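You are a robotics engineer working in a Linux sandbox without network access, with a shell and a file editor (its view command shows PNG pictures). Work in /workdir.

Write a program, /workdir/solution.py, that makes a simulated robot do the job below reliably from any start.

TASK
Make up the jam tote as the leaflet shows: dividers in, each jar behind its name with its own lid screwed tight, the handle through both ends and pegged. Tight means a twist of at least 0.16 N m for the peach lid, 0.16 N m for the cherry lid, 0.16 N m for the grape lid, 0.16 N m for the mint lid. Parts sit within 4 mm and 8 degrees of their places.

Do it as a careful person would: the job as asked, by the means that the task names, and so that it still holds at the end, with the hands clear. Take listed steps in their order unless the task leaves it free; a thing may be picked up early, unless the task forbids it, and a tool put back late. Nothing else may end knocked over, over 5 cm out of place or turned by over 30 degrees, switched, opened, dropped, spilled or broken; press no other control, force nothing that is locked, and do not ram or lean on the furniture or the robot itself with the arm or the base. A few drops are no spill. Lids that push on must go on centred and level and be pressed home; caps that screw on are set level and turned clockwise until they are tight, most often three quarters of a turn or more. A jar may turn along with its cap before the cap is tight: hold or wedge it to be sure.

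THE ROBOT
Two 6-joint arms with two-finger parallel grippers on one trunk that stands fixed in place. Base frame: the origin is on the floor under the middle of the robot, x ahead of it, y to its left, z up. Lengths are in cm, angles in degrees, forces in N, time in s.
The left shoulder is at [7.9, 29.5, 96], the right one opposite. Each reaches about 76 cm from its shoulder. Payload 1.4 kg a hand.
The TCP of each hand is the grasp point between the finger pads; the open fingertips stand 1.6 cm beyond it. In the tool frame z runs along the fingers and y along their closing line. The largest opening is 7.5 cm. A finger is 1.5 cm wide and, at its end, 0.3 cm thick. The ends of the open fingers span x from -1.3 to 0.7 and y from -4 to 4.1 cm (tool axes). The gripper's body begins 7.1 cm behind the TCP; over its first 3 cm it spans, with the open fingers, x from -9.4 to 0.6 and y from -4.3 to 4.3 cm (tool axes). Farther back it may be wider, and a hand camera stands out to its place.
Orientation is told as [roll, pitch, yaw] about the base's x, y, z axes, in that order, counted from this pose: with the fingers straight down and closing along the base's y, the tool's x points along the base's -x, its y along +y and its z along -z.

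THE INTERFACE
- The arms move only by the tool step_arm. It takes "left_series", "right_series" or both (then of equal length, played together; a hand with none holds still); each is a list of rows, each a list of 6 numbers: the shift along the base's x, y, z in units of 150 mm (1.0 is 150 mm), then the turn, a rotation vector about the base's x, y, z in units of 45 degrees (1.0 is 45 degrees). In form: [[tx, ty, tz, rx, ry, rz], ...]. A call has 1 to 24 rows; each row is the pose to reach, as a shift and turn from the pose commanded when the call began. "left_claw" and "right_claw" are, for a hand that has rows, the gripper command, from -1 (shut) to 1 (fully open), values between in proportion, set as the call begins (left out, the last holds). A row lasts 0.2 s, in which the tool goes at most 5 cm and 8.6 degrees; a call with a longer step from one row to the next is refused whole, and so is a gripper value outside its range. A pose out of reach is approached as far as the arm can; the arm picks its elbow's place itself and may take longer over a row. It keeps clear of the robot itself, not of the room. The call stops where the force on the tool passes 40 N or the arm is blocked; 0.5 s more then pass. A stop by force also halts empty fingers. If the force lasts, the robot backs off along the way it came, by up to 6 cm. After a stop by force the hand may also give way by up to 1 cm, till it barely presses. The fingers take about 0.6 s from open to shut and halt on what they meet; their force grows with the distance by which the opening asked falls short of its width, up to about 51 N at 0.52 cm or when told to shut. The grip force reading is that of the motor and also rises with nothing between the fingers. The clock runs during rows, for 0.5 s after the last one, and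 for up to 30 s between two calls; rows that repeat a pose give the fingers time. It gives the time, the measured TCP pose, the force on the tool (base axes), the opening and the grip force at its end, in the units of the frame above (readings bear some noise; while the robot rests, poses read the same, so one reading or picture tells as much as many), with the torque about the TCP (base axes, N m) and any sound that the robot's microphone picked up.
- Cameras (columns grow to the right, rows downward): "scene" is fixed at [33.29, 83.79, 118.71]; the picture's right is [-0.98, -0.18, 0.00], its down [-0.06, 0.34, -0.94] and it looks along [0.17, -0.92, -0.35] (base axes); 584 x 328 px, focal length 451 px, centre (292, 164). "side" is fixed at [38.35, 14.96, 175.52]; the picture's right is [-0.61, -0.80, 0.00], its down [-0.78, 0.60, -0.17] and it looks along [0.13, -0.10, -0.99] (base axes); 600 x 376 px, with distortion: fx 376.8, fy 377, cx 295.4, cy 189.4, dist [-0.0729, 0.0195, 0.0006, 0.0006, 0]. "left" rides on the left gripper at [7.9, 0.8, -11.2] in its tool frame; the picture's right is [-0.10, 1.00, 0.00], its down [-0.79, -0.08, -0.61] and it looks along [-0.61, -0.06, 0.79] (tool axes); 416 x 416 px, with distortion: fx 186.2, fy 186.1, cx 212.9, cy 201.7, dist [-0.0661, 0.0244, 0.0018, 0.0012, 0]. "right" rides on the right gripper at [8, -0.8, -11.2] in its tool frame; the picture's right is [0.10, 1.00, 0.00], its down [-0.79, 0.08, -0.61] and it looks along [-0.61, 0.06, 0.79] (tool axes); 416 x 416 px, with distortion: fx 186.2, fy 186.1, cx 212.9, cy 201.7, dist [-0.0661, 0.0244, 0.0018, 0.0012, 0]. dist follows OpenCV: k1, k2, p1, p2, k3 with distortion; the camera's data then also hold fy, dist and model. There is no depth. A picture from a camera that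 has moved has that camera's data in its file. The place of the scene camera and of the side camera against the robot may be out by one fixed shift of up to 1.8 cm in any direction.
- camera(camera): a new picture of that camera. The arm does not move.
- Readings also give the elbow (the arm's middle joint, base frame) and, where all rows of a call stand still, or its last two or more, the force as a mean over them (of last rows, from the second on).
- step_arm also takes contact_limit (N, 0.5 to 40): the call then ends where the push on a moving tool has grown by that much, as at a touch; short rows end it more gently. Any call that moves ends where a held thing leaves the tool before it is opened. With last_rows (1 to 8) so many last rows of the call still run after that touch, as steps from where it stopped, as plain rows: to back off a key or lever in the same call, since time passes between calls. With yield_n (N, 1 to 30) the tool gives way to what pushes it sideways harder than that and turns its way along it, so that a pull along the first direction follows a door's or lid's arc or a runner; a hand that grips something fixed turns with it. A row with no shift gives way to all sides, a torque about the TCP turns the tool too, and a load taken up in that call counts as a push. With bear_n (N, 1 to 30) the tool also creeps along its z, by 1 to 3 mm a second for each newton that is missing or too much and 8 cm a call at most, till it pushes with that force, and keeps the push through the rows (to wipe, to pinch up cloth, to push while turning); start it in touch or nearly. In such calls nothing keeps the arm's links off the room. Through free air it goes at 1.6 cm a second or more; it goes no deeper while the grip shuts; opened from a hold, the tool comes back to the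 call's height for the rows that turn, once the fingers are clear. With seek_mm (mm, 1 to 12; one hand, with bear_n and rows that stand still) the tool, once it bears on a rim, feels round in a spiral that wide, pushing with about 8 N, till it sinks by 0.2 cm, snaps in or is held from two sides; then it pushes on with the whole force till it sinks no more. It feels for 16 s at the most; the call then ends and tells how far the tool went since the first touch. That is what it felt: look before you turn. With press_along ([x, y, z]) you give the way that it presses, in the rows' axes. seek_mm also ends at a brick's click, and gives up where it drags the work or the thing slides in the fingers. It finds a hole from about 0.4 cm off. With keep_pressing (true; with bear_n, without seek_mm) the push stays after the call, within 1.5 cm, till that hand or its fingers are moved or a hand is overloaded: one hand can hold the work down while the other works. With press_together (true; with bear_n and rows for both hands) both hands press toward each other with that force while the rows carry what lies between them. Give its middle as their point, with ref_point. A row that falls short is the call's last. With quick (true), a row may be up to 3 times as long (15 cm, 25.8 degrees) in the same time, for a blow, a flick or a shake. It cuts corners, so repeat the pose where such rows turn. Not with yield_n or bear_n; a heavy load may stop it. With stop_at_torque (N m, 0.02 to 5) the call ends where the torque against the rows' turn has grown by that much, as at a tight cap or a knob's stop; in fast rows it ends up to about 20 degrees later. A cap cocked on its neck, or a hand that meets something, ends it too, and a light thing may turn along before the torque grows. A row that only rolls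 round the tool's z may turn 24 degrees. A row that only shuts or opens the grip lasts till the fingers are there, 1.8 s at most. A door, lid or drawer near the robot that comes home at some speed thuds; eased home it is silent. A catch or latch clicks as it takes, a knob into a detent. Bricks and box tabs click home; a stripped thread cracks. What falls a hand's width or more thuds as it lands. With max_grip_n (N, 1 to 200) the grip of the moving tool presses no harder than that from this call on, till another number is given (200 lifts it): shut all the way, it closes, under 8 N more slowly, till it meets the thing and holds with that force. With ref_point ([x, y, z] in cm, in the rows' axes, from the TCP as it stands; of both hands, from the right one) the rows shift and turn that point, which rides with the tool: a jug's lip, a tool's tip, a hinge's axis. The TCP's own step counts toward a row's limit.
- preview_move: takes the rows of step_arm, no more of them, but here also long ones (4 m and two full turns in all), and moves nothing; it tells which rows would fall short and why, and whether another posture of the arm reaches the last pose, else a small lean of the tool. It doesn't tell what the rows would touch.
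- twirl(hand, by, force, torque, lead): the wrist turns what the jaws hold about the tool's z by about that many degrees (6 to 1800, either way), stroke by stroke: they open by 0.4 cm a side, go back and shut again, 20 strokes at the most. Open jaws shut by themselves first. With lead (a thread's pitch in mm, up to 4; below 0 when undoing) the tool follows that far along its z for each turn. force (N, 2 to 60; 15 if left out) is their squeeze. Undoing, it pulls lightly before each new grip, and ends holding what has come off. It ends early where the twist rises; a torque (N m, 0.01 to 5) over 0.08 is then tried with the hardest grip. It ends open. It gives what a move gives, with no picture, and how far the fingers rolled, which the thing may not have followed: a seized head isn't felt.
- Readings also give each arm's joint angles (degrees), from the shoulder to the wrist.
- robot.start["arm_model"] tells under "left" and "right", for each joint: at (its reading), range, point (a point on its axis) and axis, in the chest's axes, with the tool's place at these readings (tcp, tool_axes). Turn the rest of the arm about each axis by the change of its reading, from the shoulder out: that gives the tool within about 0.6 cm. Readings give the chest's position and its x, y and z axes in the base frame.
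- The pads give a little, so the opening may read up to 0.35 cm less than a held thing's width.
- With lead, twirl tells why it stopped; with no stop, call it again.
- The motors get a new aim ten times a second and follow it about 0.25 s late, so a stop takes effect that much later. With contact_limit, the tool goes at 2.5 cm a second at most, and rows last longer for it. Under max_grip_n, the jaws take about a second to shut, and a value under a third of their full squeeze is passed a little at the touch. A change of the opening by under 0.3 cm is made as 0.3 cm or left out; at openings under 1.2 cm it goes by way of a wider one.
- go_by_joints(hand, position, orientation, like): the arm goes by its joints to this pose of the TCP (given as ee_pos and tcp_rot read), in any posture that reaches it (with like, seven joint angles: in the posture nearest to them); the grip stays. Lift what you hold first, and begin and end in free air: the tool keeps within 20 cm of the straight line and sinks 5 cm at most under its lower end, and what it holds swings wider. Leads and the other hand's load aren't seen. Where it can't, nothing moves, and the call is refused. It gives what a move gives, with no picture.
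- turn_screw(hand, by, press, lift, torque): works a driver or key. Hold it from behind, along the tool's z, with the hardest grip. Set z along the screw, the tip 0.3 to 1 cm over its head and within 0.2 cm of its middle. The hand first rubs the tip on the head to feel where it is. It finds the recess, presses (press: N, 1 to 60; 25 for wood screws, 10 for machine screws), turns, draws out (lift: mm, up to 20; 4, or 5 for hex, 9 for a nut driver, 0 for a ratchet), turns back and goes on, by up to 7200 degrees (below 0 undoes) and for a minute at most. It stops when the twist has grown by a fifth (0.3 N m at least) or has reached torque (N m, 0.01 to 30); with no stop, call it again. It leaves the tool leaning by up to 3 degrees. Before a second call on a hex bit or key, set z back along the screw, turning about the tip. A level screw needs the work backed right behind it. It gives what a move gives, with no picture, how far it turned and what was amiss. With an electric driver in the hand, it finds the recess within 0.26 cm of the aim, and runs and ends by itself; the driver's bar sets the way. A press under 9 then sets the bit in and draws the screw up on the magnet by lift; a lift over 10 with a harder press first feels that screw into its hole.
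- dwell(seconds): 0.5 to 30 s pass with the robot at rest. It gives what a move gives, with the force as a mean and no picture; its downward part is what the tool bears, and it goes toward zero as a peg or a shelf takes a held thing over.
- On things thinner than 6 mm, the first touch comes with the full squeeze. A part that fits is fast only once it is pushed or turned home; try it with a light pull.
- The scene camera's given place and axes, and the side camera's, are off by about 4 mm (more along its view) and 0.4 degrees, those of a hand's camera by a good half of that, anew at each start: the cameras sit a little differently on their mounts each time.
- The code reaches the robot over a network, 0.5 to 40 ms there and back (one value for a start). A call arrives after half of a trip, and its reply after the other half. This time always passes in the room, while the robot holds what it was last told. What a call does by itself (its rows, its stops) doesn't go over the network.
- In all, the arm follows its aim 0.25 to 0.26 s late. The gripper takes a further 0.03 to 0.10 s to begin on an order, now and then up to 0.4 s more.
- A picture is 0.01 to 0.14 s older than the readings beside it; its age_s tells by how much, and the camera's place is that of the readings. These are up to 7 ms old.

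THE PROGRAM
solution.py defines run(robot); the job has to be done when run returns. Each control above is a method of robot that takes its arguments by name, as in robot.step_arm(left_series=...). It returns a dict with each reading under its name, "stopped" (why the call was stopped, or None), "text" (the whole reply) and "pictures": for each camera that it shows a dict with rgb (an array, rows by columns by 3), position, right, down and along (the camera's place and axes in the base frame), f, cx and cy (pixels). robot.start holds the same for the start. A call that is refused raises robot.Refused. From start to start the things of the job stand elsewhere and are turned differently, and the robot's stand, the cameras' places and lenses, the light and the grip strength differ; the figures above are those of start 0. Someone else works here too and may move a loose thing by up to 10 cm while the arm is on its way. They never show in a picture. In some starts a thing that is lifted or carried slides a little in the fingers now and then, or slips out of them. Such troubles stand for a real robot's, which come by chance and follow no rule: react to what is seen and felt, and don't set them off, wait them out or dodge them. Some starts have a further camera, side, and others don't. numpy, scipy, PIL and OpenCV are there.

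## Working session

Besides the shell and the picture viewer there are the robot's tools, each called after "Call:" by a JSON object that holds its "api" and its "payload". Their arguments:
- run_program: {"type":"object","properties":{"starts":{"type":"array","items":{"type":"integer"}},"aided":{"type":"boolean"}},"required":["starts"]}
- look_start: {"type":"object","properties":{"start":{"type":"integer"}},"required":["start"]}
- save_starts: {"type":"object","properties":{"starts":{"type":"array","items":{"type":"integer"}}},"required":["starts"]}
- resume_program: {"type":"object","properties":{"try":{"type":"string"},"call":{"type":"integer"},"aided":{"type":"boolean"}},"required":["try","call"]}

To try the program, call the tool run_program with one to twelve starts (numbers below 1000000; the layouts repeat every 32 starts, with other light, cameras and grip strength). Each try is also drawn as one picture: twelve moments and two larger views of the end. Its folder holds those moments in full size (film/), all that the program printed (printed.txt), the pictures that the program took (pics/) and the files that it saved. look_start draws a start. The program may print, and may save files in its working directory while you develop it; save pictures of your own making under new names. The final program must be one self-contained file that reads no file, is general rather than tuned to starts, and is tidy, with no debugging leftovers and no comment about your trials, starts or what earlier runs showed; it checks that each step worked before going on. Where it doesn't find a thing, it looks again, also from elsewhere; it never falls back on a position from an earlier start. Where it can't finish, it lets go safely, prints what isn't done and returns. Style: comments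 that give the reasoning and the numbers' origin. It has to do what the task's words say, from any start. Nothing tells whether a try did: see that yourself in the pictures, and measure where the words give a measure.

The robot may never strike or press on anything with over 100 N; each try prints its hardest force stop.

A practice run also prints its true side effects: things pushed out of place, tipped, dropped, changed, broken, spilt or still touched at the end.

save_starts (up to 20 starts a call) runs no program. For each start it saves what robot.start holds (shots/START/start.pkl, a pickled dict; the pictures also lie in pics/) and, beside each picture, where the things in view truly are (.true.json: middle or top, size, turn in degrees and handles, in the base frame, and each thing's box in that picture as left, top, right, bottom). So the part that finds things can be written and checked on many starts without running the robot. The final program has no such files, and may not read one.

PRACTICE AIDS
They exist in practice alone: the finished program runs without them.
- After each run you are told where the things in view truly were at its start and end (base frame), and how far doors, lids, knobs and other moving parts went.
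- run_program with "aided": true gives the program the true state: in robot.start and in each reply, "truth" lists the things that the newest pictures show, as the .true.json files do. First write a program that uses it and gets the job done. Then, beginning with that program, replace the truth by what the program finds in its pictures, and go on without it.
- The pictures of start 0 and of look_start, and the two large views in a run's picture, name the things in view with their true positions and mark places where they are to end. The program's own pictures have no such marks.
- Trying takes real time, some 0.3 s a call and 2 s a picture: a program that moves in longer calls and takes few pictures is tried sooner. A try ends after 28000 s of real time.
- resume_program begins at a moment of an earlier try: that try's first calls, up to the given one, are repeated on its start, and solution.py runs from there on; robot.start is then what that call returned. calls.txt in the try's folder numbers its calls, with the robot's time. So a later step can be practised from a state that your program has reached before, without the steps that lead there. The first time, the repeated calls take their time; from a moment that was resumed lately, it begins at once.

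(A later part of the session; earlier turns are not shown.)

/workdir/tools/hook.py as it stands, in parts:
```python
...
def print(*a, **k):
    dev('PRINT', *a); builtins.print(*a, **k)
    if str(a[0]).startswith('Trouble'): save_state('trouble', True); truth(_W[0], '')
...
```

```bash
cd /workdir && cat src/60_arm.py src/75_paths.py
```

```text
# ---------------------------------------------------------------- the arms
# Two things are learnt on the way: where the hand truly is for given readings (from pictures), and
# by how much each joint trails its command (from readings). The first guesses are typical values
# measured on this kind of arm.

STIFFNESS = np.array([80, 80, 80, 10, 10, 10]) * DEG  # N m per degree of lag
PLAY = np.array([0.21, 0.06, 0.04, 0.04, 0.1, 0.05])  # degrees by which a link trails its motor
ROW_UNITS = np.array([15] * 3 + [45 * DEG] * 3)
WRIST = np.array([0, 0, 0, 1, 1, 1], bool)


class Trouble(Exception):
    """A step did not work out."""


class NoWay(Trouble):
    """An arm cannot get past the things or the other arm."""


class Filter:
    """A Kalman filter, from (name, first guess, sigma) blocks."""

    def __init__(self, *blocks):
        self.sigma = np.concatenate([sigma for _, _, sigma in blocks]).astype(float)
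        self.x = np.concatenate([np.broadcast_to(x, len(sigma)) for _, x, sigma in blocks]).astype(float)
        self.P = np.diag(self.sigma ** 2)
        ends = np.cumsum([len(sigma) for _, _, sigma in blocks])
        self.at = {name: slice(end - len(sigma), end) for (name, _, sigma), end in zip(blocks, ends)}

    def __getitem__(self, name):
        return self.x[self.at[name]]

    def fade(self, name, keep):
        """Forgets part of a block that holds only nearby."""
        k = np.ones(len(self.x))
        k[self.at[name]] = keep
        self.x *= k
        self.P = k[:, None] * self.P * k + np.diag((1 - k * k) * self.sigma ** 2)

    def observe(self, H, value, noise):
        S = H @ self.P @ H.T + noise
        miss = value - H @ self.x
        S += np.diag(np.maximum((miss / 2.5) ** 2 - np.diag(S), 0))  # outliers count for less
        gain = np.linalg.solve(S, H @ self.P).T
        self.x += gain @ miss
        self.P -= gain @ H @ self.P


class Arm:
    """One arm in the world frame, which is the board's. q holds the links' angles as read."""

    def __init__(self, robot, side):
        self.robot, self.side, self.sign = robot, side, 1 if side == "left" else -1
        self.base = np.eye(4)  # the robot's base in the world, set once the board is found
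        self.kin = Kinematics(robot.start, side)
        self.other = self.held = None
        self.shut = False
        self.pinch = 0.0  # the opening at which the held thing was taken
        self.errors = Filter(("offset", 0, [2.5] * 6), ("sag", (0, 0.02, 0.07, 0.31, 0.7, 0), (0.01, 0.03, 0.04, 0.1, 0.2, 0.01)),
                             ("local", 0, (0.06, 0.05, 0.06, 0.12, 0.12, 0.12)),
                             ("base", 0, [1.0] * 3 + [0.7 * DEG] * 3), ("tool", 0, [0.08] * 3 + [0.15 * DEG] * 3))
        self.lags = Filter(("weight", 0, (0.01, 0.02, 0.03, 0.1, 0.1, 0.01)),
                           ("friction", (0.45, 0.6, 0.7, 0.95, 0.8, 0.88) + PLAY, (0.1, 0.25, 0.25, 0.2, 0.15, 0.1)),
                           ("payload", 0, [0.15]), ("load", (0, 0.1, 0.1, 0.15, 0, 0), (0.01, 0.02, 0.04, 0.08, 0.01, 0.01)),
                           ("rising", 0, (0.08, 0.15, 0.18, 0.18, 0.14, 0.14)), ("falling", 0, (0.08, 0.15, 0.18, 0.18, 0.14, 0.14)))
        self.command = self.tool_in(robot.start)
        self.q = self.kin.solve(self.command)[0]
        self.way = np.zeros(6)  # each joint's last direction
        self.adrift = True  # the commanded pose is not known exactly
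        self.lens = Picture(robot.start["pictures"][side])
        self.mount = inv(self.command) @ self.lens.told  # the camera in the tool frame
        self.read(robot.start)

    def tool_in(self, reply):
        R = Rotation.from_euler("xyz", reply[self.side + "_tcp_rot"], degrees=True).as_matrix()
        return pose(reply[self.side + "_ee_pos"], R @ FINGERS_DOWN)

    def read(self, reply):
        self.gap, self.angles = reply[self.side + "_finger_gap"], reply[self.side + "_joint angles"]
        self.force, self.torque = (np.array(reply[self.side + name]) for name in ("_ft_force", "_wrist_torque"))
        motors = self.kin.solve(self.tool_in(reply))[0]
        q = motors - PLAY * np.clip((self.kin.solve(self.command)[0] - motors) / 0.4, -1, 1)
        moved = np.abs(q - self.q)
        self.errors.fade("local", np.exp(-moved.sum() / 80))
        for name in ("rising", "falling"):
            self.lags.fade(name, np.exp(-moved / 25 - moved.sum() / 400))
        self.q = q

    # -- where the hand truly is

    def ends(self):
        """The robot's base in the world, and the true tool in the nominal one."""
        base, tool = self.errors["base"], self.errors["tool"]
        return (self.base @ shifted(about(self.kin.base, exp_rot(base[3:])), base[:3]),
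                pose(tool[:3], exp_rot(tool[3:])))

    def bend(self, q):
        return self.errors["offset"] + self.errors["local"] + self.errors["sag"] * self.kin.gravity(q)

    def chain(self, q):
        """The true tool pose, joint places and joint axes for readings q."""
        base, tool = self.ends()
        T, points, axes = self.kin.chain(q + self.bend(q))
        return base @ T @ tool, apply(base, points), axes @ base[:3, :3].T

    def pose(self, q):
        return self.chain(q)[0]

    @property
    def T(self):
        return self.pose(self.q)

    def solve(self, T):
        """The readings at which the tool is truly at T, and their leeway to the limits."""
        base, tool = self.ends()
        true, short = self.kin.solve(inv(base) @ T @ inv(tool))
        q = true - self.bend(true - self.bend(true))
        return q, np.where(short > 0, -90.0, self.kin.leeway(q))

    def jacobian(self, q):
        return both(self.ends()[0]) @ self.kin.jacobian(q + self.bend(q))

    def doubt(self):
        """The hand's pose as an unknown for a match."""
        J, T = self.jacobian(self.q), self.T
        base = both(self.base)
        base[:3, 3:] = np.cross(self.base[:3, :3].T, T[:3, 3] - apply(self.ends()[0], self.kin.base)).T
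        H = np.hstack([J, J * self.kin.gravity(self.q), J, base, both(T)])
        spread = np.linalg.cholesky(H @ self.errors.P @ H.T + np.diag([0.015] * 3 + [0.03 * DEG] * 3) ** 2)
        free = Free(T[:3, 3], spread)
        free.gain = self.errors.P @ np.linalg.solve(spread, H).T
        return free

    def learn(self, free):
        """Takes over what a match found out about the hand's pose."""
        found = free.motion() @ self.T
        left = np.linalg.solve(free.spread, np.linalg.solve(free.spread, free.cov).T)
        step = free.gain @ free.z
        self.errors.x += step
        self.errors.P += np.diag((0.05 * step) ** 2) - free.gain @ (np.eye(6) - left) @ free.gain.T
        # The rest is a bending under load or the error of linearising, and holds only here.
        self.errors["local"][:] += np.linalg.solve(self.jacobian(self.q), twist(self.T, found))

    # -- moving

    def lag_terms(self, q, way):
        weight = self.kin.gravity(q)
        per_newton = np.zeros(6)
        if self.held:
            J, lever = self.kin.jacobian(q), self.kin.pose(q)[:3, :3] @ apply(self.held.local, self.held.shape.middle)
            per_newton = (J[2] + np.cross(J[3:].T, lever)[:, 2]) * 0.01 / DEG / STIFFNESS
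        return np.column_stack([np.diag(weight), np.diag(way), per_newton, np.diag(way * np.abs(weight)),
                                np.diag(way > 0), np.diag(way < 0)])

    def lag(self, q, way):
        return self.lag_terms(q, way) @ self.lags.x

    def noise(self, q):
        """The covariance with which moving joints miss their aims. The controller's own error is in
        the tool's pose, so a straight elbow magnifies it in the joints."""
        spread = np.linalg.solve(self.kin.jacobian(q), np.diag([0.05] * 3 + [0.09 * DEG] * 3))
        return spread @ spread.T + np.diag([0.04, 0.06, 0.06, 0.08, 0.08, 0.08]) ** 2

    def anchor(self):
        """Rows count from the commanded pose, which no reading tells after a stop. A move by joints
        to where the arm rests makes it known again."""
        command = self.kin.pose(self.kin.within(self.q + self.lag(self.q, np.zeros(6))))
        angles = Rotation.from_matrix(command[:3, :3] @ FINGERS_DOWN).as_euler("xyz", degrees=True)
        try:
            self.reply = self.robot.go_by_joints(hand=self.side, position=command[:3, 3].tolist(),
                                                 orientation=angles.tolist(), like=list(self.angles))
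        except self.robot.Refused:
            return
        self.command, self.way, self.adrift = command, np.zeros(6), bool(self.reply["stopped"])
        self.read(self.reply)

    def send(self, commands, **options):
        """Plays commanded joint angles, with rows put in wherever a step would be too long."""
        path, last, pace = [], self.kin.solve(self.command)[0], 3 if options.get("quick") else 1
        for c in self.kin.within(commands):
            step = twist(self.kin.pose(last), self.kin.pose(c))
            n = int(max(norm(step[:3]) / 4.4, norm(step[3:]) / (7.5 * DEG), np.abs(c - last).max() / 9) / pace) + 1
            path += list(self.kin.pose(np.linspace(last, c, n + 1)[1:]))
            last = c
        while path:
            part, path = path[:24], path[24:]
            rows = [(twist(self.command, T) / ROW_UNITS).tolist() for T in part]
            try:
                reply = self.robot.step_arm(**{self.side + "_series": rows}, **options)
            except self.robot.Refused as reason:
                raise Trouble(f"a move was refused: {reason}")
            self.command = part[-1]
            lost = reply["stopped"] or "out of reach" in reply["text"]
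            for arm in (self, self.other) if lost else ():  # the controller now aims at about where they are
                arm.command, arm.adrift = arm.tool_in(reply), True
            self.read(reply)
            self.other.read(reply)
            if lost:
                break
        self.reply = reply
        return not lost

    def follow(self, path, push=None, joints=None, free=True, hold=1, **options):
        """Moves through joint angles, each command leading by the joint's lag. `push` is a wrench
        (N, N m) to exert, or one for each row; `joints` are those that may move, and `free` says
        that the hand meets nothing, so that the lags can be learnt."""
        if self.adrift:
            self.anchor()
        start, resting = self.q, self.kin.solve(self.command)[0]
        pushes = np.broadcast_to(0 if push is None else push, (len(path), 6)) * [0.01, 0.01, 0.01, 1, 1, 1] / DEG
        path = np.vstack([start, path])
        moves = np.ptp(path, axis=0) > 0.08 if joints is None else joints
        way, turned, commands = self.way.copy(), start.copy(), []
        for before, q, wrench in zip(path, path[1:], pushes):
            now = np.where(moves & (np.abs(q - before) > 1e-3), np.sign(q - before), way)
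            turned = np.where(now != way, before, turned)
            way = now
            lead = self.lag(q, way) + self.jacobian(q).T @ wrench * (1 / STIFFNESS + self.errors["sag"])
            for at in (q,) if commands else (before, q):  # the first row takes up the slack
                commands.append(np.where(moves | (push is not None), at + lead, resting))
        done = self.send(commands + commands[-1:] * hold, **options)
        self.way = way
        self.check_load()
        went = (self.q - turned) * way
        k = moves & (went > 0.7)
        if free and push is None and k.any() and not self.adrift:
            self.lags.observe(self.lag_terms(self.q, way)[k], (commands[-1] - self.q)[k], self.noise(self.q)[np.ix_(k, k)])
        return done

    def check_load(self):
        if self.held and ("left the tool" in (self.reply["stopped"] or "") or self.gap < 0.6 * self.pinch):
            raise Trouble(f"the {self.held.name} slipped out")

    def carry_on(self, goal):
        """Adds a move to the standing command. Joints that go on the way they came then start together."""
        commands = self.kin.solve(self.command)[0] + self.line(goal, 0.5) - self.q
        self.send([*commands, commands[-1]])
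        self.check_load()

    def line(self, goal, step=1.0, point=(0, 0, 0)):
        """Joint angles that take the tool to a pose, or as far toward it as the arm reaches, while
        a point of the tool goes straight."""
        shift = pose(point)
        start = self.T @ shift
        x = twist(start, goal @ shift)
        n = int(max(norm(x[:3]) / step, norm(x[3:]) / (3 * step * DEG)) + 1.5)
        q, leeway = self.solve(np.array([twisted(start, u * x) @ inv(shift) for u in eased(n)]))
        within = np.logical_and.accumulate(leeway > min(self.kin.leeway(self.q), 0) - 3)
        return q[within] if within[0] else self.q[None]

    def grip(self, gap, rows=4):
        """Opens to a gap, or shuts fully when it is 0."""
        here, self.shut = self.kin.solve(self.command)[0], gap == 0
        self.send([here] * rows, max_grip_n=200, **{self.side + "_claw": 2 * gap / WIDEST - 1})

    def picture(self):
        return Picture(self.robot.camera(camera=self.side)["pictures"][self.side])


def eased(n):
    """n shares of a way, from the first step to the end, that start and stop gently."""
    u = np.arange(1, n + 1) / n
    return 1 - (1 - u) ** 2.3 * (1 + 1.6 * u)


def both(T):
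    """Turns a twist by a pose's rotation."""
    return np.kron(np.eye(2), T[:3, :3])


# ---------------------------------------------------------------- keeping clear

RNG = np.random.default_rng(1)
ROOM = 1.3  # clearance on the way, where the hand strays by up to a centimetre
NO_BALLS = np.zeros((0, 4))


def load_balls(thing, grip):
    """Points on and in a thing, in the frame of the tool that holds it with `grip` (thing in tool)."""
    points, middle = thing.solid.points[::7], thing.solid.middle
    points = np.vstack([points, middle + (points[::3] - middle) * (0.5, 0.5, 1)])
    return np.c_[apply(grip, points), np.zeros(len(points))]


def arm_balls(arm, q, balls):
    """Hand balls (tool frame) and balls along the links in the world, for a stack of joint angles."""
    T, joints, axes = arm.chain(np.atleast_2d(q))
    hand = balls[:, :3] @ T[:, :3, :3].transpose(0, 2, 1) + T[:, None, :3, 3]
    shoulder, elbow, pitch, wrist = joints[:, 1:5].transpose(1, 0, 2)
    # The forearm starts 6 cm above the elbow, and the yaw motor stands out 10 cm from the wrist.
    crook = elbow + 6 * unit(np.cross(pitch - elbow, axes[:, 2]))
    links = [np.linspace(a, b, n, axis=1) for a, b, n in (((shoulder + elbow) / 2, elbow, 4), (crook, pitch, 7),
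                                                         (wrist, wrist - 6.5 * axes[:, 4], 3))]
    return np.concatenate([hand, *links], 1), np.r_[balls[:, 3], np.full(14, 3.7)]


def own_balls(arm, gap=None, coarse=False):
    balls = hand_balls(arm.gap if gap is None else gap)
    if coarse:
        balls = np.vstack([balls[:-len(BODY_BALLS):3], BODY_BALLS])
    return np.vstack([balls, load_balls(arm.held, arm.held.local)]) if arm.held else balls


def clearances(world, arm, q, balls, skip=(), others=None, reach=2.5):
    """The distance (up to `reach`) from each ball of an arm to everything else, for a stack of joint
    angles. `others` are joint angles of the other arm to keep clear of instead of its present ones."""
    points, radii = arm_balls(arm, q, balls)
    count, points = len(points), points.reshape(-1, 3)
    radii = np.tile(radii, count)
    x, y, z = points.T
    # The table ends 4 cm before the board. Off the board nothing else is modelled, so stay high: the
    # leaflet leans behind it, a heap of cloth may lie on its left, and the robot's stand is in front.
    far = np.minimum.reduce([np.maximum(z + 0.8, -22 - x), 0.89 * (18.5 - x) + 0.45 * z,
                             np.maximum.reduce([33 - np.abs(y), z - np.where(y > 0, 10.5, 2), -12 - x]),
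                             np.maximum(x + 50, z - 25)])
    solids = [(BOARD, np.eye(4))] + [(t.solid, t.T) for t in world.known if t not in skip and not t.rides_on(arm)]
    low = np.flatnonzero(z - radii < max(apply(T, s.middle)[2] + s.radius for s, T in solids[1:] or solids) + reach)
    for shape, T in solids:
        far[low] = np.minimum(far[low], shape.distance(apply(inv(T), points[low]), radii[low] + reach))
    if others is None or len(others):
        centres, sizes = arm_balls(arm.other, arm.other.q if others is None else others, own_balls(arm.other, coarse=True))
        sizes, centres = np.tile(sizes, len(centres)) + 2.0, centres.reshape(-1, 3)
        near = np.flatnonzero(box_distance(points, centres.min(0), centres.max(0)) < radii + sizes.max() + reach)
        far[near] = np.minimum(far[near], (cdist(points[near], centres) - sizes).min(1))
    return np.minimum((far - radii).reshape(count, -1), reach)


def clearance(*args, **options):
    return clearances(*args, **options).min(1)


def span(arm, a, b):
    """About how far the farthest part of the hand goes between two postures."""
    A, B = arm.pose(a), arm.pose(b)
    return max(norm(B[:3, 3] - A[:3, 3]), 0.3 * np.abs(b - a).max(), 15 * norm(twist(A, B)[3:]))


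def standoff(world, arm, T, balls, others=None):
    """A pose in the open from which the tool can go straight to T."""
    back = -T[:3, 2] * (1, 1, 0)
    shifts = np.array([(side[0], side[1], up) for up in (2, 3.5, 6, 9) for side in
                       [(0, 0), *(k * unit(back)[:2] for k in (1.5, 3)), (1.5, 0), (-1.5, 0), (0, 1.5), (0, -1.5)]])
    shares = np.linspace(0, 1, 15) ** 1.2
    q, leeway = arm.solve(poses(T[:3, 3] + shifts[:, None] * shares[:, None], T[:3, :3]))
    each = clearances(world, arm, q.reshape(-1, 6), balls, others=others, reach=ROOM + 0.3).reshape(*leeway.shape, -1)
    clear = each.min(2)
    # No part of the hand should pass a thing closer than it ends up to anything.
    squeeze = np.maximum(np.minimum(each[:, :1], 0.7) - each, 0).max((1, 2))
    merit = (clear[:, -1] - 2 * squeeze + 3 * np.minimum(clear - clear[:, :1], 0).min(1) + np.minimum(clear, 0.8).mean(1)
             - np.abs(shifts) @ (0.1, 0.1, 0.02) - 9 * (leeway.min(1) < 1) - 9 * (clear.min(1) < min(clear[0, 0], 0) - 0.03))
    return shifted(T, shifts[merit.argmax()])


def route(world, arm, goal):
    """Postures to pass on the way to a goal: none, one or two, each leg straight in the joints."""
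    balls, start = own_balls(arm, coarse=True), arm.q
    ends = clearance(world, arm, np.array([start, goal]), balls)
    checked = {}

    def free(a, b):
        if (a, b) not in checked:
            q = np.linspace(nodes[a], nodes[b], int(span(arm, nodes[a], nodes[b]) / 1.2) + 3)
            # Next to a tight start or goal the full room cannot be asked for.
            need = np.minimum.reduce([np.full(len(q), ROOM)] + [
                room - 0.15 + 0.1 * np.abs(q - end).max(1) for room, end in zip(ends, (start, goal))])
            checked[a, b] = (clearance(world, arm, q, balls, reach=ROOM + 0.1) > need - 1e-6).all()
        return checked[a, b]

    nodes = [start, goal]
    if free(0, 1):
        return [goal]
    for low, high, scatter in ((2, 9, 1), (4, 15, 1.5), (10, 18, 0.5), (8, 26, 3), (16, 26, 1)):  # ever higher
        shares = RNG.choice([0, 0, 0.25, 0.5, 0.75, 1, 1], 70)[:, None]
        T = arm.pose(start + shares * (goal - start) + RNG.normal(size=(70, 6)) * 4 * max(scatter - 1, 0))
        T[:, :3, 3] += RNG.normal(size=(70, 3)) * 1.5 * scatter + np.outer(RNG.uniform(low, high, 70), (-0.3, 0, 1))
        q, leeway = arm.solve(T)
        nodes[2:] = q[(leeway > 3) & (clearance(world, arm, q, balls) > ROOM + 0.3)]
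        checked.clear()
        places = np.hstack([arm.pose(np.array(nodes))[:, :3, 3], 0.2 * np.array(nodes)])
        d = cdist(places, places)
        cost = d[0][:, None] + d + d[1][None] + 3 * (d > 0)
        for a, b in zip(*np.unravel_index(np.argsort(cost, None), cost.shape)):
            if min(a, b) > 1 and free(0, a) and free(b, 1) and (a == b or free(a, b)):
                return [nodes[i] for i in dict.fromkeys((a, b, 1))]
            if len(checked) > 160:
                break
    raise NoWay(f"no free way for the {arm.side} arm")


def swing(arm, postures, pace=2.6):
    """Moves straight in the joints from posture to posture. False if the arm was stopped."""
    path, last = [], arm.q
    for q in postures:
        path += list(last + np.outer(eased(int(span(arm, last, q) / pace) + 2), q - last))
        last = q
    return arm.follow(path, hold=2)


def withdraw(world, arm):
    """Takes the hand out into the open, if it is close to something. A held thing is first lifted
    straight out of whatever it sits in."""
    if arm.held:
        ups = np.arange(0, 4.5, 0.3)
        q = arm.solve(poses(arm.T[:3, 3] + np.outer(ups, EZ), arm.T[:3, :3]))[0]
        room = clearance(world, arm, q, load_balls(arm.held, arm.held.local), others=[], reach=0.35)
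        if room.argmax():  # a shorter lift might be lost in the joints' friction
            arm.follow(arm.line(shifted(arm.T, max(ups[room.argmax()] + 0.3, 1.5) * EZ), 0.6), free=False)
    balls = own_balls(arm)
    if clearance(world, arm, arm.q, balls, others=[])[0] < ROOM:
        arm.follow(arm.line(standoff(world, arm, arm.T, balls)), free=False)


def travel(world, arm, T):
    """Takes the tool to a pose in the open."""
    goal, leeway = arm.solve(T)
    if leeway < 0:
        raise Trouble(f"out of the {arm.side} arm's reach")
    for _ in range(2):
        withdraw(world, arm)
        if swing(arm, route(world, arm, goal)):
            return
        if not arm.reply["stopped"]:
            raise NoWay(f"the {arm.side} arm would meet the robot")
        if "blocked" not in arm.reply["stopped"]:  # that alone may be no more than friction
            break
    raise Trouble(f"the {arm.side} arm was stopped: {arm.reply['stopped']}")
```

```bash
cd /workdir && cat src/88_handle.py tools/hook.py
```

```text
# ---------------------------------------------------------------- the handle and its pegs
# The handle is held by one end and pushed in from outside, through the near post and then the far
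# one. Places along that way are given as how far the handle's middle is from the tote's.

POST_Y = (POST_IN + POST_OUT) / 2
NEAR_FACE, FAR_FACE = BAR_HALF[1] + POST_OUT, BAR_HALF[1] - POST_IN  # where the tip meets a post
BAR_DIAGONAL, BAR_OPENING = 2 * np.hypot(BAR_HALF[0], BAR_HALF[2]), 2.9
HALF_TURNS = poses(np.zeros(3), turns(2, [0, 180]))
PEG_IN = 0.75  # a peg is guided this far; deeper, the fingers would meet the post
PEG_LEAN = 6  # degrees outward, which takes its head 2 mm off the post and which the hole's play allows


def bar_pose(y):
    return pose((0, y, HOLE_Z))


def bar_grips():
    """Only a hand that leans far forward reaches the handle's rests, so it is pinched 1 cm from an end
    across its diagonal: exactly, or it would roll. One column for each way round that it may lie."""
    lean = np.arctan2(BAR_HALF[2], BAR_HALF[0]) / DEG
    R = (turn(EY, -lean) @ aimed(np.array([-90.0, 90.0])[:, None], np.arange(-50, 51, 5.0))).reshape(-1, 3, 3)
    grips = np.vstack([poses((0, k * (BAR_HALF[1] - 1), 0) - R @ GRIP_POINT, R) for k in (-1, 1)])
    return HALF_TURNS @ grips[:, None]


def rate_threading(world, arm, grips, strict=True):
    """The merit of grips for the whole way in, from the side on which they hold the handle."""
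    sides = np.sign(grips[..., 1, 3])
    return np.min([rate(world, arm, world.tote.T @ poses(np.multiply.outer(y * sides, EY) + HOLE_Z * EZ, np.eye(3)) @ grips,
                        BAR_OPENING, [world.bar], 2, strict) for y in np.linspace(0, NEAR_FACE + 1.5, 3)], 0)


def at_post(world, end):
    """How far the handle's axis passes from the middle of a post's hole, and whether it is in it."""
    T = inv(world.tote.T) @ world.bar.T
    distance = (end * POST_Y - T[1, 3]) / (T[1, 1] + 1e-9)
    miss = norm(T[:3, 3] + distance * T[:3, 1] - (0, end * POST_Y, HOLE_Z))
    return miss, miss < 0.5 and abs(distance) < BAR_HALF[1] - 0.1


class Threader:
    """A hand that holds the handle by one end and pushes it in from that side. The tote slides at
    about 4 N, so no move asks for much more than the way that is known to be free."""

    def __init__(self, world):
        self.world, self.bar, self.tote, grips = world, world.bar, world.tote, bar_grips()
        self.arm = take(world, self.bar, grips, BAR_DIAGONAL, lambda arm: rate_threading(world, arm, grips).max(1))
        entered = at_post(world, 1)[1] or at_post(world, -1)[1]
        self.flip = HALF_TURNS[int(self.bar.T[:3, 1] @ self.tote.T[:3, 1] < 0) if entered else
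                               rate_threading(world, self.arm, HALF_TURNS @ inv(self.bar.local), False).argmax()]
        self.side = np.sign((self.flip @ inv(self.bar.local))[1, 3])
        self.watched = None
        self.bias = np.zeros(6)  # by how much the joints have ended short of their aims
        if not entered:
            approach(world, self.arm, self.tool(NEAR_FACE + 1.5))

    @property
    def left(self):
        """The way that the handle still has to go."""
        return self.side * apply(inv(self.tote.T), self.bar.T[:3, 3])[1]

    def tool(self, left):
        return self.tote.T @ bar_pose(self.side * left) @ self.flip @ inv(self.bar.local)

    def look(self, end):
        """Looks at the handle, with the other hand's camera at the post at one end."""
        if self.watched != end:
            ways = [NEAR_FACE + 1.5, NEAR_FACE - 4] if end == self.side else [FAR_FACE, 0, 10, 20]
            hole = apply(self.tote.T, (0, end * POST_Y, HOLE_Z))
            parts = (TOTE, self.tote.T), (BAR, self.tool(ways[0]) @ self.bar.local)
            watch(self.world, self.arm, [*map(self.tool, ways), self.arm.T], np.vstack([outline(*p, hole, 2.7) for p in parts]))
            self.watched = end
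        self.tote.disturb(0.5)
        check_hold(self.world, self.arm, self.tote)

    def move(self, left):
        """Slides the handle to a place on its way. Gives by how much each joint ends short."""
        path = self.arm.line(self.tool(left), 0.6)
        self.arm.follow(path + self.bias, free=False, hold=2)
        return path[-1] - self.arm.q

    def line_up(self, face):
        """Brings the tip to 3 mm before a post from straight behind, so that it will go straight on."""
        for _ in range(3):
            self.move(face + 1.6)
            self.bias = np.clip(self.bias + 0.6 * self.move(face + 0.3), -0.7, 0.7)
            if at_post(self.world, self.side if face == NEAR_FACE else -self.side)[0] < 0.17:
                break

    def nudge(self, way):
        """Carries on along the handle by a short way."""
        self.arm.carry_on(shifted(self.arm.T, -self.side * way * self.tote.T[:3, 1]))

    def advance(self, left):
        """Slides on in steps short enough to notice a jam, and eases off at one."""
        for aim in np.linspace(self.left, left, int((self.left - left) / 3.5) + 2)[1:]:
            self.move(aim)
            if self.left > aim + 1.0:
                self.move(self.left + 0.5)
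                return False
        return True


def thread_bar(world):
    """Puts the handle through both posts. Each move is chosen from what the last pictures show."""
    bar, tote, threader = world.bar, world.tote, Threader(world)
    arm, side = threader.arm, threader.side
    lined_up, jams = False, 0
    for _ in range(36):
        threader.look(side if threader.left > NEAR_FACE - 3 else -side)
        (near, in_near), (far, in_far), left = at_post(world, side), at_post(world, -side), threader.left
        dev('bar', side, 'near %.2f far %.2f y %.2f' % (near, far, left), twist(threader.tool(left) @ bar.local, bar.T) * _TW, arm.gap, arm.force, threader.bias)
        face, miss = (FAR_FACE, far) if in_near else (NEAR_FACE, near)
        if arm.gap < BAR_DIAGONAL - 0.3 or jams > 3:
            raise Trouble("the handle has rolled in the fingers or jams")
        if in_near and in_far:
            if abs(left) < 0.1:
                break
            if 0 < left < 0.8:
                threader.nudge(left)
            else:
                jams += not threader.advance(0)
        elif in_near and left > face + 2.5:
            jams += not threader.advance(max(left - (3.4 if left > NEAR_FACE - 3 else 6.8), face + 1.6))
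        elif lined_up and miss < 0.25 and abs(left - face) < 0.9:
            threader.nudge(left - face + 0.9)
            lined_up = False
        else:
            threader.line_up(face)
            lined_up = True
    if not (at_post(world, 1)[1] and at_post(world, -1)[1]):
        raise Trouble("the handle does not go through the posts")
    let_go(arm, BAR_OPENING, tote)
    bar.put(tote.T @ pose((0, bar.local[1, 3], HOLE_Z - 0.1)), tote, (0.06, 0.2, 0.04), (0.2, 1.5, 0.3))
    withdraw(world, arm)
    verify(world, bar, bar_pose(0), arm)


def perch_bar(world):
    """On the bare board no finger gets under the handle's edge, so it is laid across the empty divider stands."""
    bar, grips = world.bar, bar_grips()
    there = {arm: rate_threading(world, arm, grips).max(1) for arm in world.arms}
    faces = np.vstack([grips_at((0, y, 0.1), (90, -90), np.arange(-35, 50, 10.0)) for y in (-5, 0, 5)])
    spots = free_spots(world, bar, np.eye(3), (-11, -10), (4, 6), STAND_H)[:40]
    onward = np.array([choose_grip(world, bar, T, grips, BAR_OPENING, there)[0] for T in spots])
    set_up(world, bar, faces.reshape(-1, 1, 4, 4), 2 * BAR_HALF[0], spots[onward >= onward.max(initial=-np.inf) - 2.5])


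def insert_peg(world, end):
    """Sets a peg into the handle, outside the post at one end."""
    bar, home = world.bar, pose((0, end * PEG_Y, PEG_Z))
    peg = next_loose(world, world.pegs, apply(bar.T, home[:3, 3]))
    grips = grips_at((0, 0, 2.9), np.arange(-180, 180, 10.0), np.arange(-165, 166, 10.0))
    guided = shifted(home, (SHAFT_H - PEG_IN) * EZ) @ pose(R=turn(EX, -end * PEG_LEAN))
    arm = place(world, peg, grips, 2 * HEAD_R, bar, guided, ROUND, PEG_IN,
                (0.07, 0.07, 0.25), (3, 3, 20), home=(0, end * (PEG_Y + 0.05), 0))
    peg.put(bar.T @ shifted(home, 0.2 * EZ), bar, (0.06, 0.06, 0.4), (2, 2, 2))
    withdraw(world, arm)
    verify(world, peg, home, arm)
# ---- dev hooks (never part of the final program)
import pickle, time, traceback, builtins
np.set_printoptions(suppress=True, linewidth=200, precision=2)
_log = open('dev.txt', 'w'); _N = [0, 0]; _W = [None]
def dev(*a): builtins.print('[%d]' % _N[0], *a, file=_log, flush=True)
def print(*a, **k):
    dev('PRINT', *a); builtins.print(*a, **k)
    if str(a[0]).startswith('Trouble'): save_state('trouble', True); truth(_W[0], '')
_TW = np.array([1, 1, 1, 57.3, 57.3, 57.3])
class _Robot:
    def __init__(s, r): s.r = r; s.start = r.start; s.Refused = r.Refused; s.truth = None
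    def __getattr__(s, n):
        def call(**k):
            o = getattr(s.r, n)(**k); _N[0] += 1
            if o.get('stopped'): dev('STOPPED', o['stopped'])
            extra = [l for l in o['text'].split('\n') if n != 'camera' and ('reach' in l or not l.startswith(('left', 'right', 'clock', 'chest', 'truth', 'stop')))]
            if extra: dev('TEXT', extra)
            if n == 'camera' and o.get('truth'): s.truth = o['truth']
            return o
        return call
def _draw(m, k, scale=2):
    pic = m.views[k][0].what; im = cv2.resize(pic.rgb.astype(np.uint8), None, fx=scale, fy=scale, interpolation=cv2.INTER_CUBIC)
    n = np.cumsum([0] + [len(e.owner) for e in m.edges])
    for p, h in zip(m.edges[k].pixels, m.hit[n[k]:n[k + 1]]):
        cv2.circle(im, tuple(np.round(((p + .5) * scale - .5) * 4).astype(int)), 2, (0, 255, 0) if h > .4 else (255, 0, 255), -1, cv2.LINE_AA, 2)
    return im[:300 * scale]
_look = World.look
def _look2(self, *arms, focus=(), **k):
    T0 = [a.T for a in arms]; F0 = [t.T for t in focus]; t0 = time.process_time()
    ok = _look(self, *arms, focus=focus, **k); m = self.match; m.linearise()
    if not ok: dev('look FAILED'); return ok
    cv2.imwrite('look%04d.jpg' % _N[0], np.hstack([_draw(m, i) for i in range(len(arms))])[..., ::-1], [1, 88])
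    dev('look', ok, '%.1fs' % (time.process_time() - t0), *['%s %.2f/%d %s' % (a.side[0], *m.support(view=i), twist(T, a.T)[:3]) for i, (a, T) in enumerate(zip(arms, T0))],
        *['| %s %.2f/%d %s' % (t.name, *t.support, twist(T, t.T) * _TW) for t, T in zip(focus, F0)])
    return ok
World.look = _look2
def _wrap(name, after=None):
    f = globals()[name]
    def g(*a, **k):
        n0 = _N[0]; t0 = time.process_time()
        try: r = f(*a, **k)
        except Trouble as e: dev(name, 'TROUBLE', e); raise
        dev(name, 'calls', _N[0] - n0, '%.1fs' % (time.process_time() - t0), after(r, *a, **k) if after else '')
        return r
    globals()[name] = g
def _ct(T): return 'at %s course %.0f tilt %.0f' % (T[:3, 3], heading(np.cross(T[:3, 1], EZ)), angle(T[:3, 2], -EZ))
_wrap('settle', lambda r, w, arm, goal, point, *a, **k: (r, twist(arm.T @ pose(point), goal @ pose(point)) * _TW))
_wrap('travel', lambda r, w, arm, T, **k: '%s %s q %s err %s' % (arm.side, _ct(T), arm.q.round(), twist(arm.T, T)[:3]))
_wrap('pick', lambda r, w, arm, thing, *a, **k: '%s %s gap %.2f' % (arm.side, thing.name, arm.gap))
for _n in ('set_in', 'survey', 'recover', 'put_down'): _wrap(_n)
_wrap('press_home', lambda r, arm, T, *a, **k: (r, twist(T, arm.held.T) * _TW))
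_init = World.__init__
def _init2(self, robot): _init(self, robot); _W[0] = self
World.__init__ = _init2
def save_state(tag, views=False):
    import copy
    w = _W[0]; r = w.robot; keep = (w.views, getattr(w, 'match', None)); w.views, w.match, w.robot = [], None, None
    for p, c, h in keep[0][-4:] * views: p = copy.copy(p); p.rgb = p.rgb.astype(np.uint8); w.views.append((p, c, h))
    for a in w.arms: a.robot = None; a.lens.rgb = None; a.reply = {'stopped': getattr(a, 'reply', {}).get('stopped'), 'text': ''}
    import copyreg, io
    shapes = {id(v): k for k, v in _shapes().items()}
    class P(pickle.Pickler):
        def persistent_id(s, o):
            if isinstance(o, Shape): return shapes[id(o)]
            if isinstance(o, type) and o.__name__ in _CLS and o is globals()[o.__name__]: return 'cls:' + o.__name__
    with open('state_%04d_%s.pkl' % (_N[0], tag), 'wb') as f: P(f).dump(w)
    w.views, w.match = keep; w.robot = r
    for a in w.arms: a.robot = r
    dev('STATE', tag)
_CLS = ('World', 'Arm', 'Thing', 'Filter', 'Kinematics', 'Picture')
def _shapes(): return dict(TOTE=TOTE, BAR=BAR, PALM=PALM, F1=FINGERS[1], F2=FINGERS[-1], DIVIDER=DIVIDER, PEG=PEG, GLASS=GLASS, **{'J' + k: v for k, v in JARS.items()}, **{'L' + k: v for k, v in LIDS.items()})
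def load_state(data, robot):
    import io
    class U(pickle.Unpickler):
        def persistent_load(s, k): return globals()[k[4:]] if k.startswith('cls:') else _shapes()[k]
    w = U(io.BytesIO(data)).load(); w.robot = robot; _W[0] = w
    for a in w.arms: a.robot = robot; a.__dict__.setdefault('shut', False); a.pinch = a.pinch[0] if isinstance(getattr(a, 'pinch', 0), tuple) else getattr(a, 'pinch', 0)
    for p, _, _ in w.views: p.rgb = p.rgb.astype(np.float32)
    for t in w.things:
        for k, v in dict(last=None, astray=False, handled=False, rest=None, weight=0.3, tightened=0.0, missed=False, shunned=[]).items(): t.__dict__.setdefault(k, v)
        if hasattr(t, 'play') and t.play.ndim == 1: t.play = np.diag(t.play ** 2)
    for a in w.arms:
        if not hasattr(a.kin, 'stops'): a.kin.stops = np.array([a.kin.low, a.kin.high]); a.kin.stops[0, 2] = 10
    return w
_run = run
def truth(w, key):
    dev('TRUTH', *['%s %s yaw %s tilt %s;' % (t['name'], t.get('centre'), t.get('yaw'), t.get('tilt')) for t in w.robot.truth or [] if key in t['name'] or t['name'] == 'wooden tote'])
def run(robot):
    try:
        if 'STATE' in globals():
            import base64, zlib
            _N[0] = STATE[0]; r = _Robot(robot); w = load_state(zlib.decompress(base64.b64decode(STATE[1])), r); work(w); finish(w)
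        else: _run(_Robot(robot))
    except Exception: dev(traceback.format_exc()); builtins.print(traceback.format_exc()[-400:])
    try: save_state('end')
    except Exception: dev(traceback.format_exc())
def rel(world, f):
    t = {t['name']: t for t in world.robot.truth or []}
    j, l = t.get(f + ' jam jar'), t.get(f + ' lid')
    if j and l: return 'REL %s %s %s %s %s %s' % (wrap(l['yaw'] - j['yaw']), j['yaw'], j['centre'], l['centre'][2], l['tilt'], [(x['centre'], x['yaw']) for n, x in t.items() if 'tote' in n and 'leaf' not in n])
_log2 = open('moves.txt', 'w'); _follow = Arm.follow
def _follow2(self, path, push=None, joints=None, **k):
    q0 = self.q.copy(); T0 = self.T; r = _follow(self, path, push=push, joints=joints, **k); goal = np.array(path)[-1]
    builtins.print('[%d]' % _N[0], self.side[0], 'q', self.q.round(1), 'asked', goal - q0, 'first', np.array(path)[0] - q0, 'miss', self.q - goal, 'j', ''.join(map(str, joints * 1)) if joints is not None else '-', 'xyz miss', twist(self.pose(goal), self.T)[:3], 'F', self.force, file=_log2, flush=True)
    return r
Arm.follow = _follow2
```

```bash
cd /workdir && python3 - <<'E'
import json,glob
for s in range(32):
    th={}
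    for f in sorted(glob.glob(f'shots/{s}/pics/*.true.json')):
        for t in json.load(open(f))['things']:
            th[(t['name'],tuple(t.get('centre',())))]=t
    tote=[t for (n,_),t in th.items() if n=='wooden tote']
    print(s, 'tote',tote[0]['centre'][:2],tote[0]['yaw'], '| div', [(t['centre'][:2],t['yaw'],t['tilt']) for (n,_),t in th.items() if n=='divider'], '| bar', [(t['centre'][:2],t['yaw']) for (n,_),t in th.items() if n=='handle bar'], '| peg',[(t['centre'],t['tilt']) for (n,_),t in th.items() if n=='handle peg'])
E
grep -n -A14 "left-divider\|left divider" runs/038_start9/dev.txt | cut -c1-260 | head -60
```

```text
0 tote [56.0, 6.0] -90.0 | div [([45.5, 13.5], -90.0, 0), ([45.5, 8.5], -90.0, 0)] | bar [([67.5, 2.0], -90.0)] | peg [([45.5, 2.2, 76.6], 0), ([45.5, -2.2, 76.6], 0)]
1 tote [56.0, -4.0] -90.0 | div [([45.5, 3.5], -90.0, 0), ([45.5, -1.5], -90.0, 0)] | bar [([67.5, -8.0], -90.0)] | peg [([45.5, -7.8, 76.6], 0), ([45.5, -12.2, 76.6], 0)]
2 tote [56.0, -4.0] -90.0 | div [([45.5, 3.5], -90.0, 0), ([45.5, -1.5], -90.0, 0)] | bar [([67.5, -8.0], -90.0)] | peg [([45.5, -7.8, 76.6], 0), ([45.5, -12.2, 76.6], 0)]
3 tote [56.0, 6.0] -90.0 | div [([45.5, 13.5], -90.0, 0), ([45.5, 8.5], -90.0, 0)] | bar [([67.5, 2.0], -90.0)] | peg [([45.5, 2.2, 76.6], 0), ([45.5, -2.2, 76.6], 0)]
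4 tote [56.0, -4.0] -90.0 | div [([45.5, 3.5], -90.0, 0), ([45.5, -1.5], -90.0, 0)] | bar [([67.5, -8.0], -90.0)] | peg [([45.2, -6.1, 76.6], 1), ([45.5, -12.2, 76.6], 0)]
31:[43] pick calls 10 0.9s left divider gap 0.31
32-[44] travel calls 1 0.1s left at [-0.67  5.32  9.5 ] course 0 tilt 50 q [-36. -46.  73.  17. -26. -28.] err [0.11 0.05 0.11]
33-[45] look True 0.4s l 0.83/1630 [ 0.04 -0.01  0.02] | tote 0.86/1215 [-0.02 -0.    0.   -0.02 -0.07 -0.13] | divider 0.69/27 [ 0.09 -0.02  0.11 -0.24  1.19  0.02]
34-[46] travel calls 1 0.1s right at [ 2.66 -8.22 12.93] course 35 tilt 38 q [ 15. -43.  53.  47. -16. -12.] err [ 0.12  0.11 -0.03]
35-[49] look True 0.8s l 0.81/1641 [-0.02 -0.01 -0.  ] r 0.83/1307 [-0.    0.01 -0.03] | tote 0.85/2018 [ 0.01 -0.   -0.    0.01  0.05  0.06] | divider 0.78/53 [-0.14  0.05  0.04  0.37 -1.12  0.74]
36-[51] settle calls 2 0.0s (True, array([ 0.03,  0.07, -0.12,  0.17, -0.02,  0.14]))
37-[52] dipped [-0.05 -0.04  3.14  0.3   0.45 -0.03] 3.1999999999999997
38-[53] felt [-0.04  0.04  2.49  0.01  0.16 -0.08] 3.1999999999999997
39-[53] set_in calls 7 0.9s 
40-[54] press_home calls 1 0.0s (np.True_, array([ 0.01, -0.01,  0.08, -0.08, -0.03,  0.21]))
41-[58] look True 0.7s l 0.83/1630 [-0.03 -0.02 -0.12] r 0.81/1294 [-0.02  0.01  0.02] | tote 0.84/1994 [-0.05  0.02  0.01 -0.01  0.04  0.05] | divider 0.62/25 [-0.08  0.02 -0.05  0.02 -0.81 -0.45]
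42-[58] verify divider [-0.02 -0.01  0.02] 0.8751622841467875 (0.6192184425074692, 25)
43:[58] STATE put-the-left-divider-in
44-[60] travel calls 1 0.2s left at [-21.4  36.8  26.2] course -10 tilt 15 q [  6. -92.  84.  81.   4.  14.] err [ 0.03  0.04 -0.05]
45-[62] travel calls 2 0.1s right at [-11.18   4.     5.13] course -0 tilt 50 q [ 45. -50.  92.  11.  33.  35.] err [0.13 0.01 0.23]
46-[63] look True 0.9s r 0.74/1390 [ 0.1  -0.04 -0.03] | divider 0.44/43 [-0.09  0.24  0.   -0.08 -0.04  5.98]
47-[65] look True 0.8s r 0.76/1202 [-0.   -0.08 -0.02] | divider 0.31/34 [-0.1   0.01  0.    0.06  0.01 -0.15]
48-[65] settle calls 0 0.0s (True, array([ 0.01, -0.  , -0.07, -0.1 , -0.09, -0.37]))
49-[68] pick calls 10 2.2s right divider gap 0.31
50-[69] travel calls 1 0.0s right at [-0.7  -5.32  9.56] course -1 tilt 50 q [ 27. -51.  83.  14.  22.  21.] err [-0.    0.06  0.01]
51-[70] look True 0.7s r 0.85/1680 [0.15 0.33 0.12] | tote 0.86/1222 [-0.69 -0.22  0.11  0.41 -0.62  2.1 ] | divider 0.64/21 [ 0.17  0.39  0.12  1.28 -0.26 -0.16]
52-[71] travel calls 1 0.0s left at [ 2.51  6.19 13.06] course -41 tilt 50 q [-21. -44.  60.  26.  25.   1.] err [ 0.03  0.03 -0.08]
53-[74] look True 0.7s r 0.75/1658 [ 0.05 -0.01 -0.03] l 0.63/1126 [0.15 0.23 0.18] | tote 0.81/1755 [ 0.04 -0.05 -0.03 -0.05  0.05 -0.13] | divider 0.71/55 [ 0.26 -0.   -0.01 -0.19 -0.79 -0.35]
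54-[76] settle calls 2 0.0s (True, array([-0.01,  0.06,  0.15,  0.61,  0.  ,  0.02]))
55-[77] dipped [ 0.07 -0.06  3.14 -0.84  0.18 -0.02] 3.1999999999999997
56-[78] felt [-0.23 -0.15  2.4  -0.25  0.77  0.06] 3.1999999999999997
57-[78] set_in calls 7 0.8s Traceback (most recent call last):
  File "<stdin>", line 8, in <module>
IndexError: list index out of range
```

```bash
cd /workdir && python3 - <<'E'
import json,glob
for s in range(32):
    th={}
    for f in sorted(glob.glob(f'shots/{s}/pics/*.true.json')):
        for t in json.load(open(f))['things']:
            th[(t['name'],tuple(t.get('centre',())))]=t
    tote=[t for (n,_),t in th.items() if n=='wooden tote']
    y0=tote[0]['centre'][1] if tote else 0
    r=lambda t:(round(t['centre'][0]-56,1),round(t['centre'][1]-y0,1),round(t['yaw']+90),t['tilt'])
    print(s, [ (t['centre'][:2],t['yaw']) for t in tote], 'div', [r(t) for (n,_),t in th.items() if n=='divider'], 'bar', [r(t) for (n,_),t in th.items() if n=='handle bar'], 'peg',[r(t) for (n,_),t in th.items() if n=='handle peg'])
E
```

```text
0 [([56.0, 6.0], -90.0)] div [(-10.5, 7.5, 0, 0), (-10.5, 2.5, 0, 0)] bar [(11.5, -4.0, 0, 0)] peg [(-10.5, -3.8, 0, 0), (-10.5, -8.2, 0, 0)]
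1 [([56.0, -4.0], -90.0)] div [(-10.5, 7.5, 0, 0), (-10.5, 2.5, 0, 0)] bar [(11.5, -4.0, 0, 0)] peg [(-10.5, -3.8, 0, 0), (-10.5, -8.2, 0, 0)]
2 [([56.0, -4.0], -90.0)] div [(-10.5, 7.5, 0, 0), (-10.5, 2.5, 0, 0)] bar [(11.5, -4.0, 0, 0)] peg [(-10.5, -3.8, 0, 0), (-10.5, -8.2, 0, 0)]
3 [([56.0, 6.0], -90.0)] div [(-10.5, 7.5, 0, 0), (-10.5, 2.5, 0, 0)] bar [(11.5, -4.0, 0, 0)] peg [(-10.5, -3.8, 0, 0), (-10.5, -8.2, 0, 0)]
4 [([56.0, -4.0], -90.0)] div [(-10.5, 7.5, 0, 0), (-10.5, 2.5, 0, 0)] bar [(11.5, -4.0, 0, 0)] peg [(-10.8, -2.1, -8, 1), (-10.5, -8.2, 0, 0)]
5 [] div [(-10.5, 3.5, 0, 0), (-10.5, -1.5, 0, 0)] bar [(11.5, -8.0, 0, 0)] peg [(-11.1, -5.9, 15, 9), (-10.5, -12.2, 0, 0)]
6 [([56.0, -4.0], -90.0)] div [(-10.5, 7.5, 0, 0), (-10.5, 2.5, 0, 0)] bar [(11.5, -4.0, 0, 0)] peg [(-10.5, -3.8, 0, 0), (-10.5, -8.2, 0, 0)]
7 [([56.0, -4.0], -90.0)] div [(-10.5, 7.5, 0, 0), (-10.5, 2.5, 0, 0)] bar [(11.5, -4.0, 0, 0)] peg [(-10.5, -3.8, 0, 0), (-10.5, -8.2, 0, 0)]
8 [] div [(-10.5, 3.5, 0, 0), (-10.5, -1.5, 0, 0)] bar [(11.5, -8.0, 0, 0)] peg [(-9.5, -6.0, 115, 4), (-10.5, -12.2, 0, 0)]
9 [] div [(-10.5, 3.5, 0, 0), (-10.5, -1.5, 0, 0)] bar [(11.5, -8.0, 0, 0)] peg [(-7.3, -7.1, -1, 90), (-8.8, -12.3, 64, 9)]
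10 [([56.0, -9.0], -90.0)] div [(-10.5, 7.5, 0, 0), (-10.5, 2.5, 0, 0)] bar [(11.5, -4.0, 0, 0)] peg [(-10.5, -3.8, 0, 0), (-10.5, -8.2, 0, 0)]
11 [([56.0, -4.0], -90.0)] div [(-10.5, 7.5, 0, 0), (-10.5, 2.5, 0, 0)] bar [(11.5, -4.0, 0, 0)] peg [(-10.5, -3.8, 0, 0), (-7.0, -9.7, 29, 90)]
12 [] div [(-10.5, -1.5, 0, 0), (-10.5, -6.5, 0, 0)] bar [(11.5, -13.0, 0, 0)] peg [(-10.5, -12.8, 0, 0), (-10.5, -17.2, 0, 0)]
13 [([56.0, 6.0], -90.0)] div [(-10.5, 7.5, 0, 0), (-10.5, 2.5, 0, 0)] bar [(11.5, -4.0, 0, 0)] peg [(-10.5, -3.8, 0, 0), (-10.5, -8.2, 0, 0)]
14 [] div [(-10.5, 8.5, 0, 0), (-10.5, 3.5, 0, 0)] bar [(11.5, -3.0, 0, 0)] peg [(-9.0, -1.2, 208, 4), (-10.5, -7.2, 0, 0)]
15 [([56.0, -9.0], -90.0)] div [(-10.5, 7.5, 0, 0), (-10.5, 2.5, 0, 0)] bar [(11.5, -4.0, 0, 0)] peg [(-10.5, -3.8, 0, 0), (-10.5, -8.2, 0, 0)]
16 [([56.0, -4.0], -90.0)] div [(-10.5, 7.5, 0, 0), (-10.5, 2.5, 0, 0)] bar [(11.5, -4.0, 0, 0)] peg [(-10.5, -3.8, 0, 0), (-10.5, -8.2, 0, 0)]
17 [([56.0, -9.0], -90.0)] div [(-10.5, 7.5, 0, 0), (-10.5, 2.5, 0, 0)] bar [(11.5, -4.0, 0, 0)] peg [(-10.5, -3.8, 0, 0), (-10.5, -8.2, 0, 0)]
18 [] div [(-10.5, 8.5, 0, 0), (-10.5, 3.5, 0, 0)] bar [(11.5, -3.0, 0, 0)] peg [(-8.9, -3.2, 58, 5), (-10.5, -7.2, 0, 0)]
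19 [([56.0, -4.0], -90.0)] div [(-10.5, 7.5, 0, 0), (-10.5, 2.5, 0, 0)] bar [(11.5, -4.0, 0, 0)] peg [(-10.5, -3.8, 0, 0), (-10.5, -8.2, 0, 0)]
20 [([56.0, 1.0], -90.0)] div [(-10.5, 7.5, 0, 0), (-10.5, 2.5, 0, 0)] bar [(11.5, -4.0, 0, 0)] peg [(-10.5, -3.8, 0, 0), (-10.5, -8.2, 0, 0)]
21 [] div [(-10.5, 13.5, 0, 0), (-10.5, 8.5, 0, 0)] bar [(11.5, 2.0, 0, 0)] peg [(-9.0, 3.4, 47, 1), (-10.5, -2.2, 0, 0)]
22 [([56.0, 6.0], -90.0)] div [(-10.5, 7.5, 0, 0), (-10.5, 2.5, 0, 0)] bar [(11.5, -4.0, 0, 0)] peg [(-10.5, -3.8, 0, 0), (-10.5, -8.2, 0, 0)]
23 [([56.0, -4.0], -90.0)] div [(-10.5, 7.5, 0, 0), (-10.5, 2.5, 0, 0)] bar [(11.5, -4.0, 0, 0)] peg [(-10.5, -3.8, 0, 0), (-10.5, -8.2, 0, 0)]
24 [([56.0, -4.0], -90.0)] div [(-10.5, 7.5, 0, 0), (-10.5, 2.5, 0, 0)] bar [(11.5, -4.0, 0, 0)] peg [(-10.5, -3.8, 0, 0), (-10.5, -8.2, 0, 0)]
25 [([56.0, -4.0], -90.0)] div [(-10.5, 7.5, 0, 0), (-10.5, 2.5, 0, 0)] bar [(11.5, -4.0, 0, 0)] peg [(-10.5, -3.8, 0, 0), (-10.5, -8.2, 0, 0)]
26 [([56.0, 6.0], -90.0)] div [(-10.5, 7.5, 0, 0), (-10.5, 2.5, 0, 0)] bar [(11.5, -4.0, 0, 0)] peg [(-10.5, -3.8, 0, 0), (-10.5, -8.2, 0, 0)]
27 [] div [(-10.5, 3.5, 0, 0), (-10.5, -1.5, 0, 0)] bar [(11.5, -8.0, 0, 0)] peg [(-10.5, -7.8, 0, 0), (-10.5, -12.2, 0, 0)]
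28 [([56.0, -4.0], -90.0)] div [(-10.5, 7.5, 0, 0), (-10.5, 2.5, 0, 0)] bar [(11.5, -4.0, 0, 0)] peg [(-10.5, -3.8, 0, 0), (-10.5, -8.2, 0, 0)]
29 [] div [(-10.5, -1.5, 0, 0), (-10.5, -6.5, 0, 0)] bar [(11.5, -13.0, 0, 0)] peg [(-10.5, -12.8, 0, 0), (-10.5, -17.2, 0, 0)]
30 [([56.0, -9.0], -90.0)] div [(-10.5, 7.5, 0, 0), (-10.5, 2.5, 0, 0)] bar [(11.5, -4.0, 0, 0)] peg [(-10.5, -3.8, 0, 0), (-10.5, -8.2, 0, 0)]
31 [([56.0, 1.0], -90.0)] div [(-10.5, 7.5, 0, 0), (-10.5, 2.5, 0, 0)] bar [(11.5, -4.0, 0, 0)] peg [(-10.5, -3.8, 0, 0), (-10.5, -8.2, 0, 0)]
```

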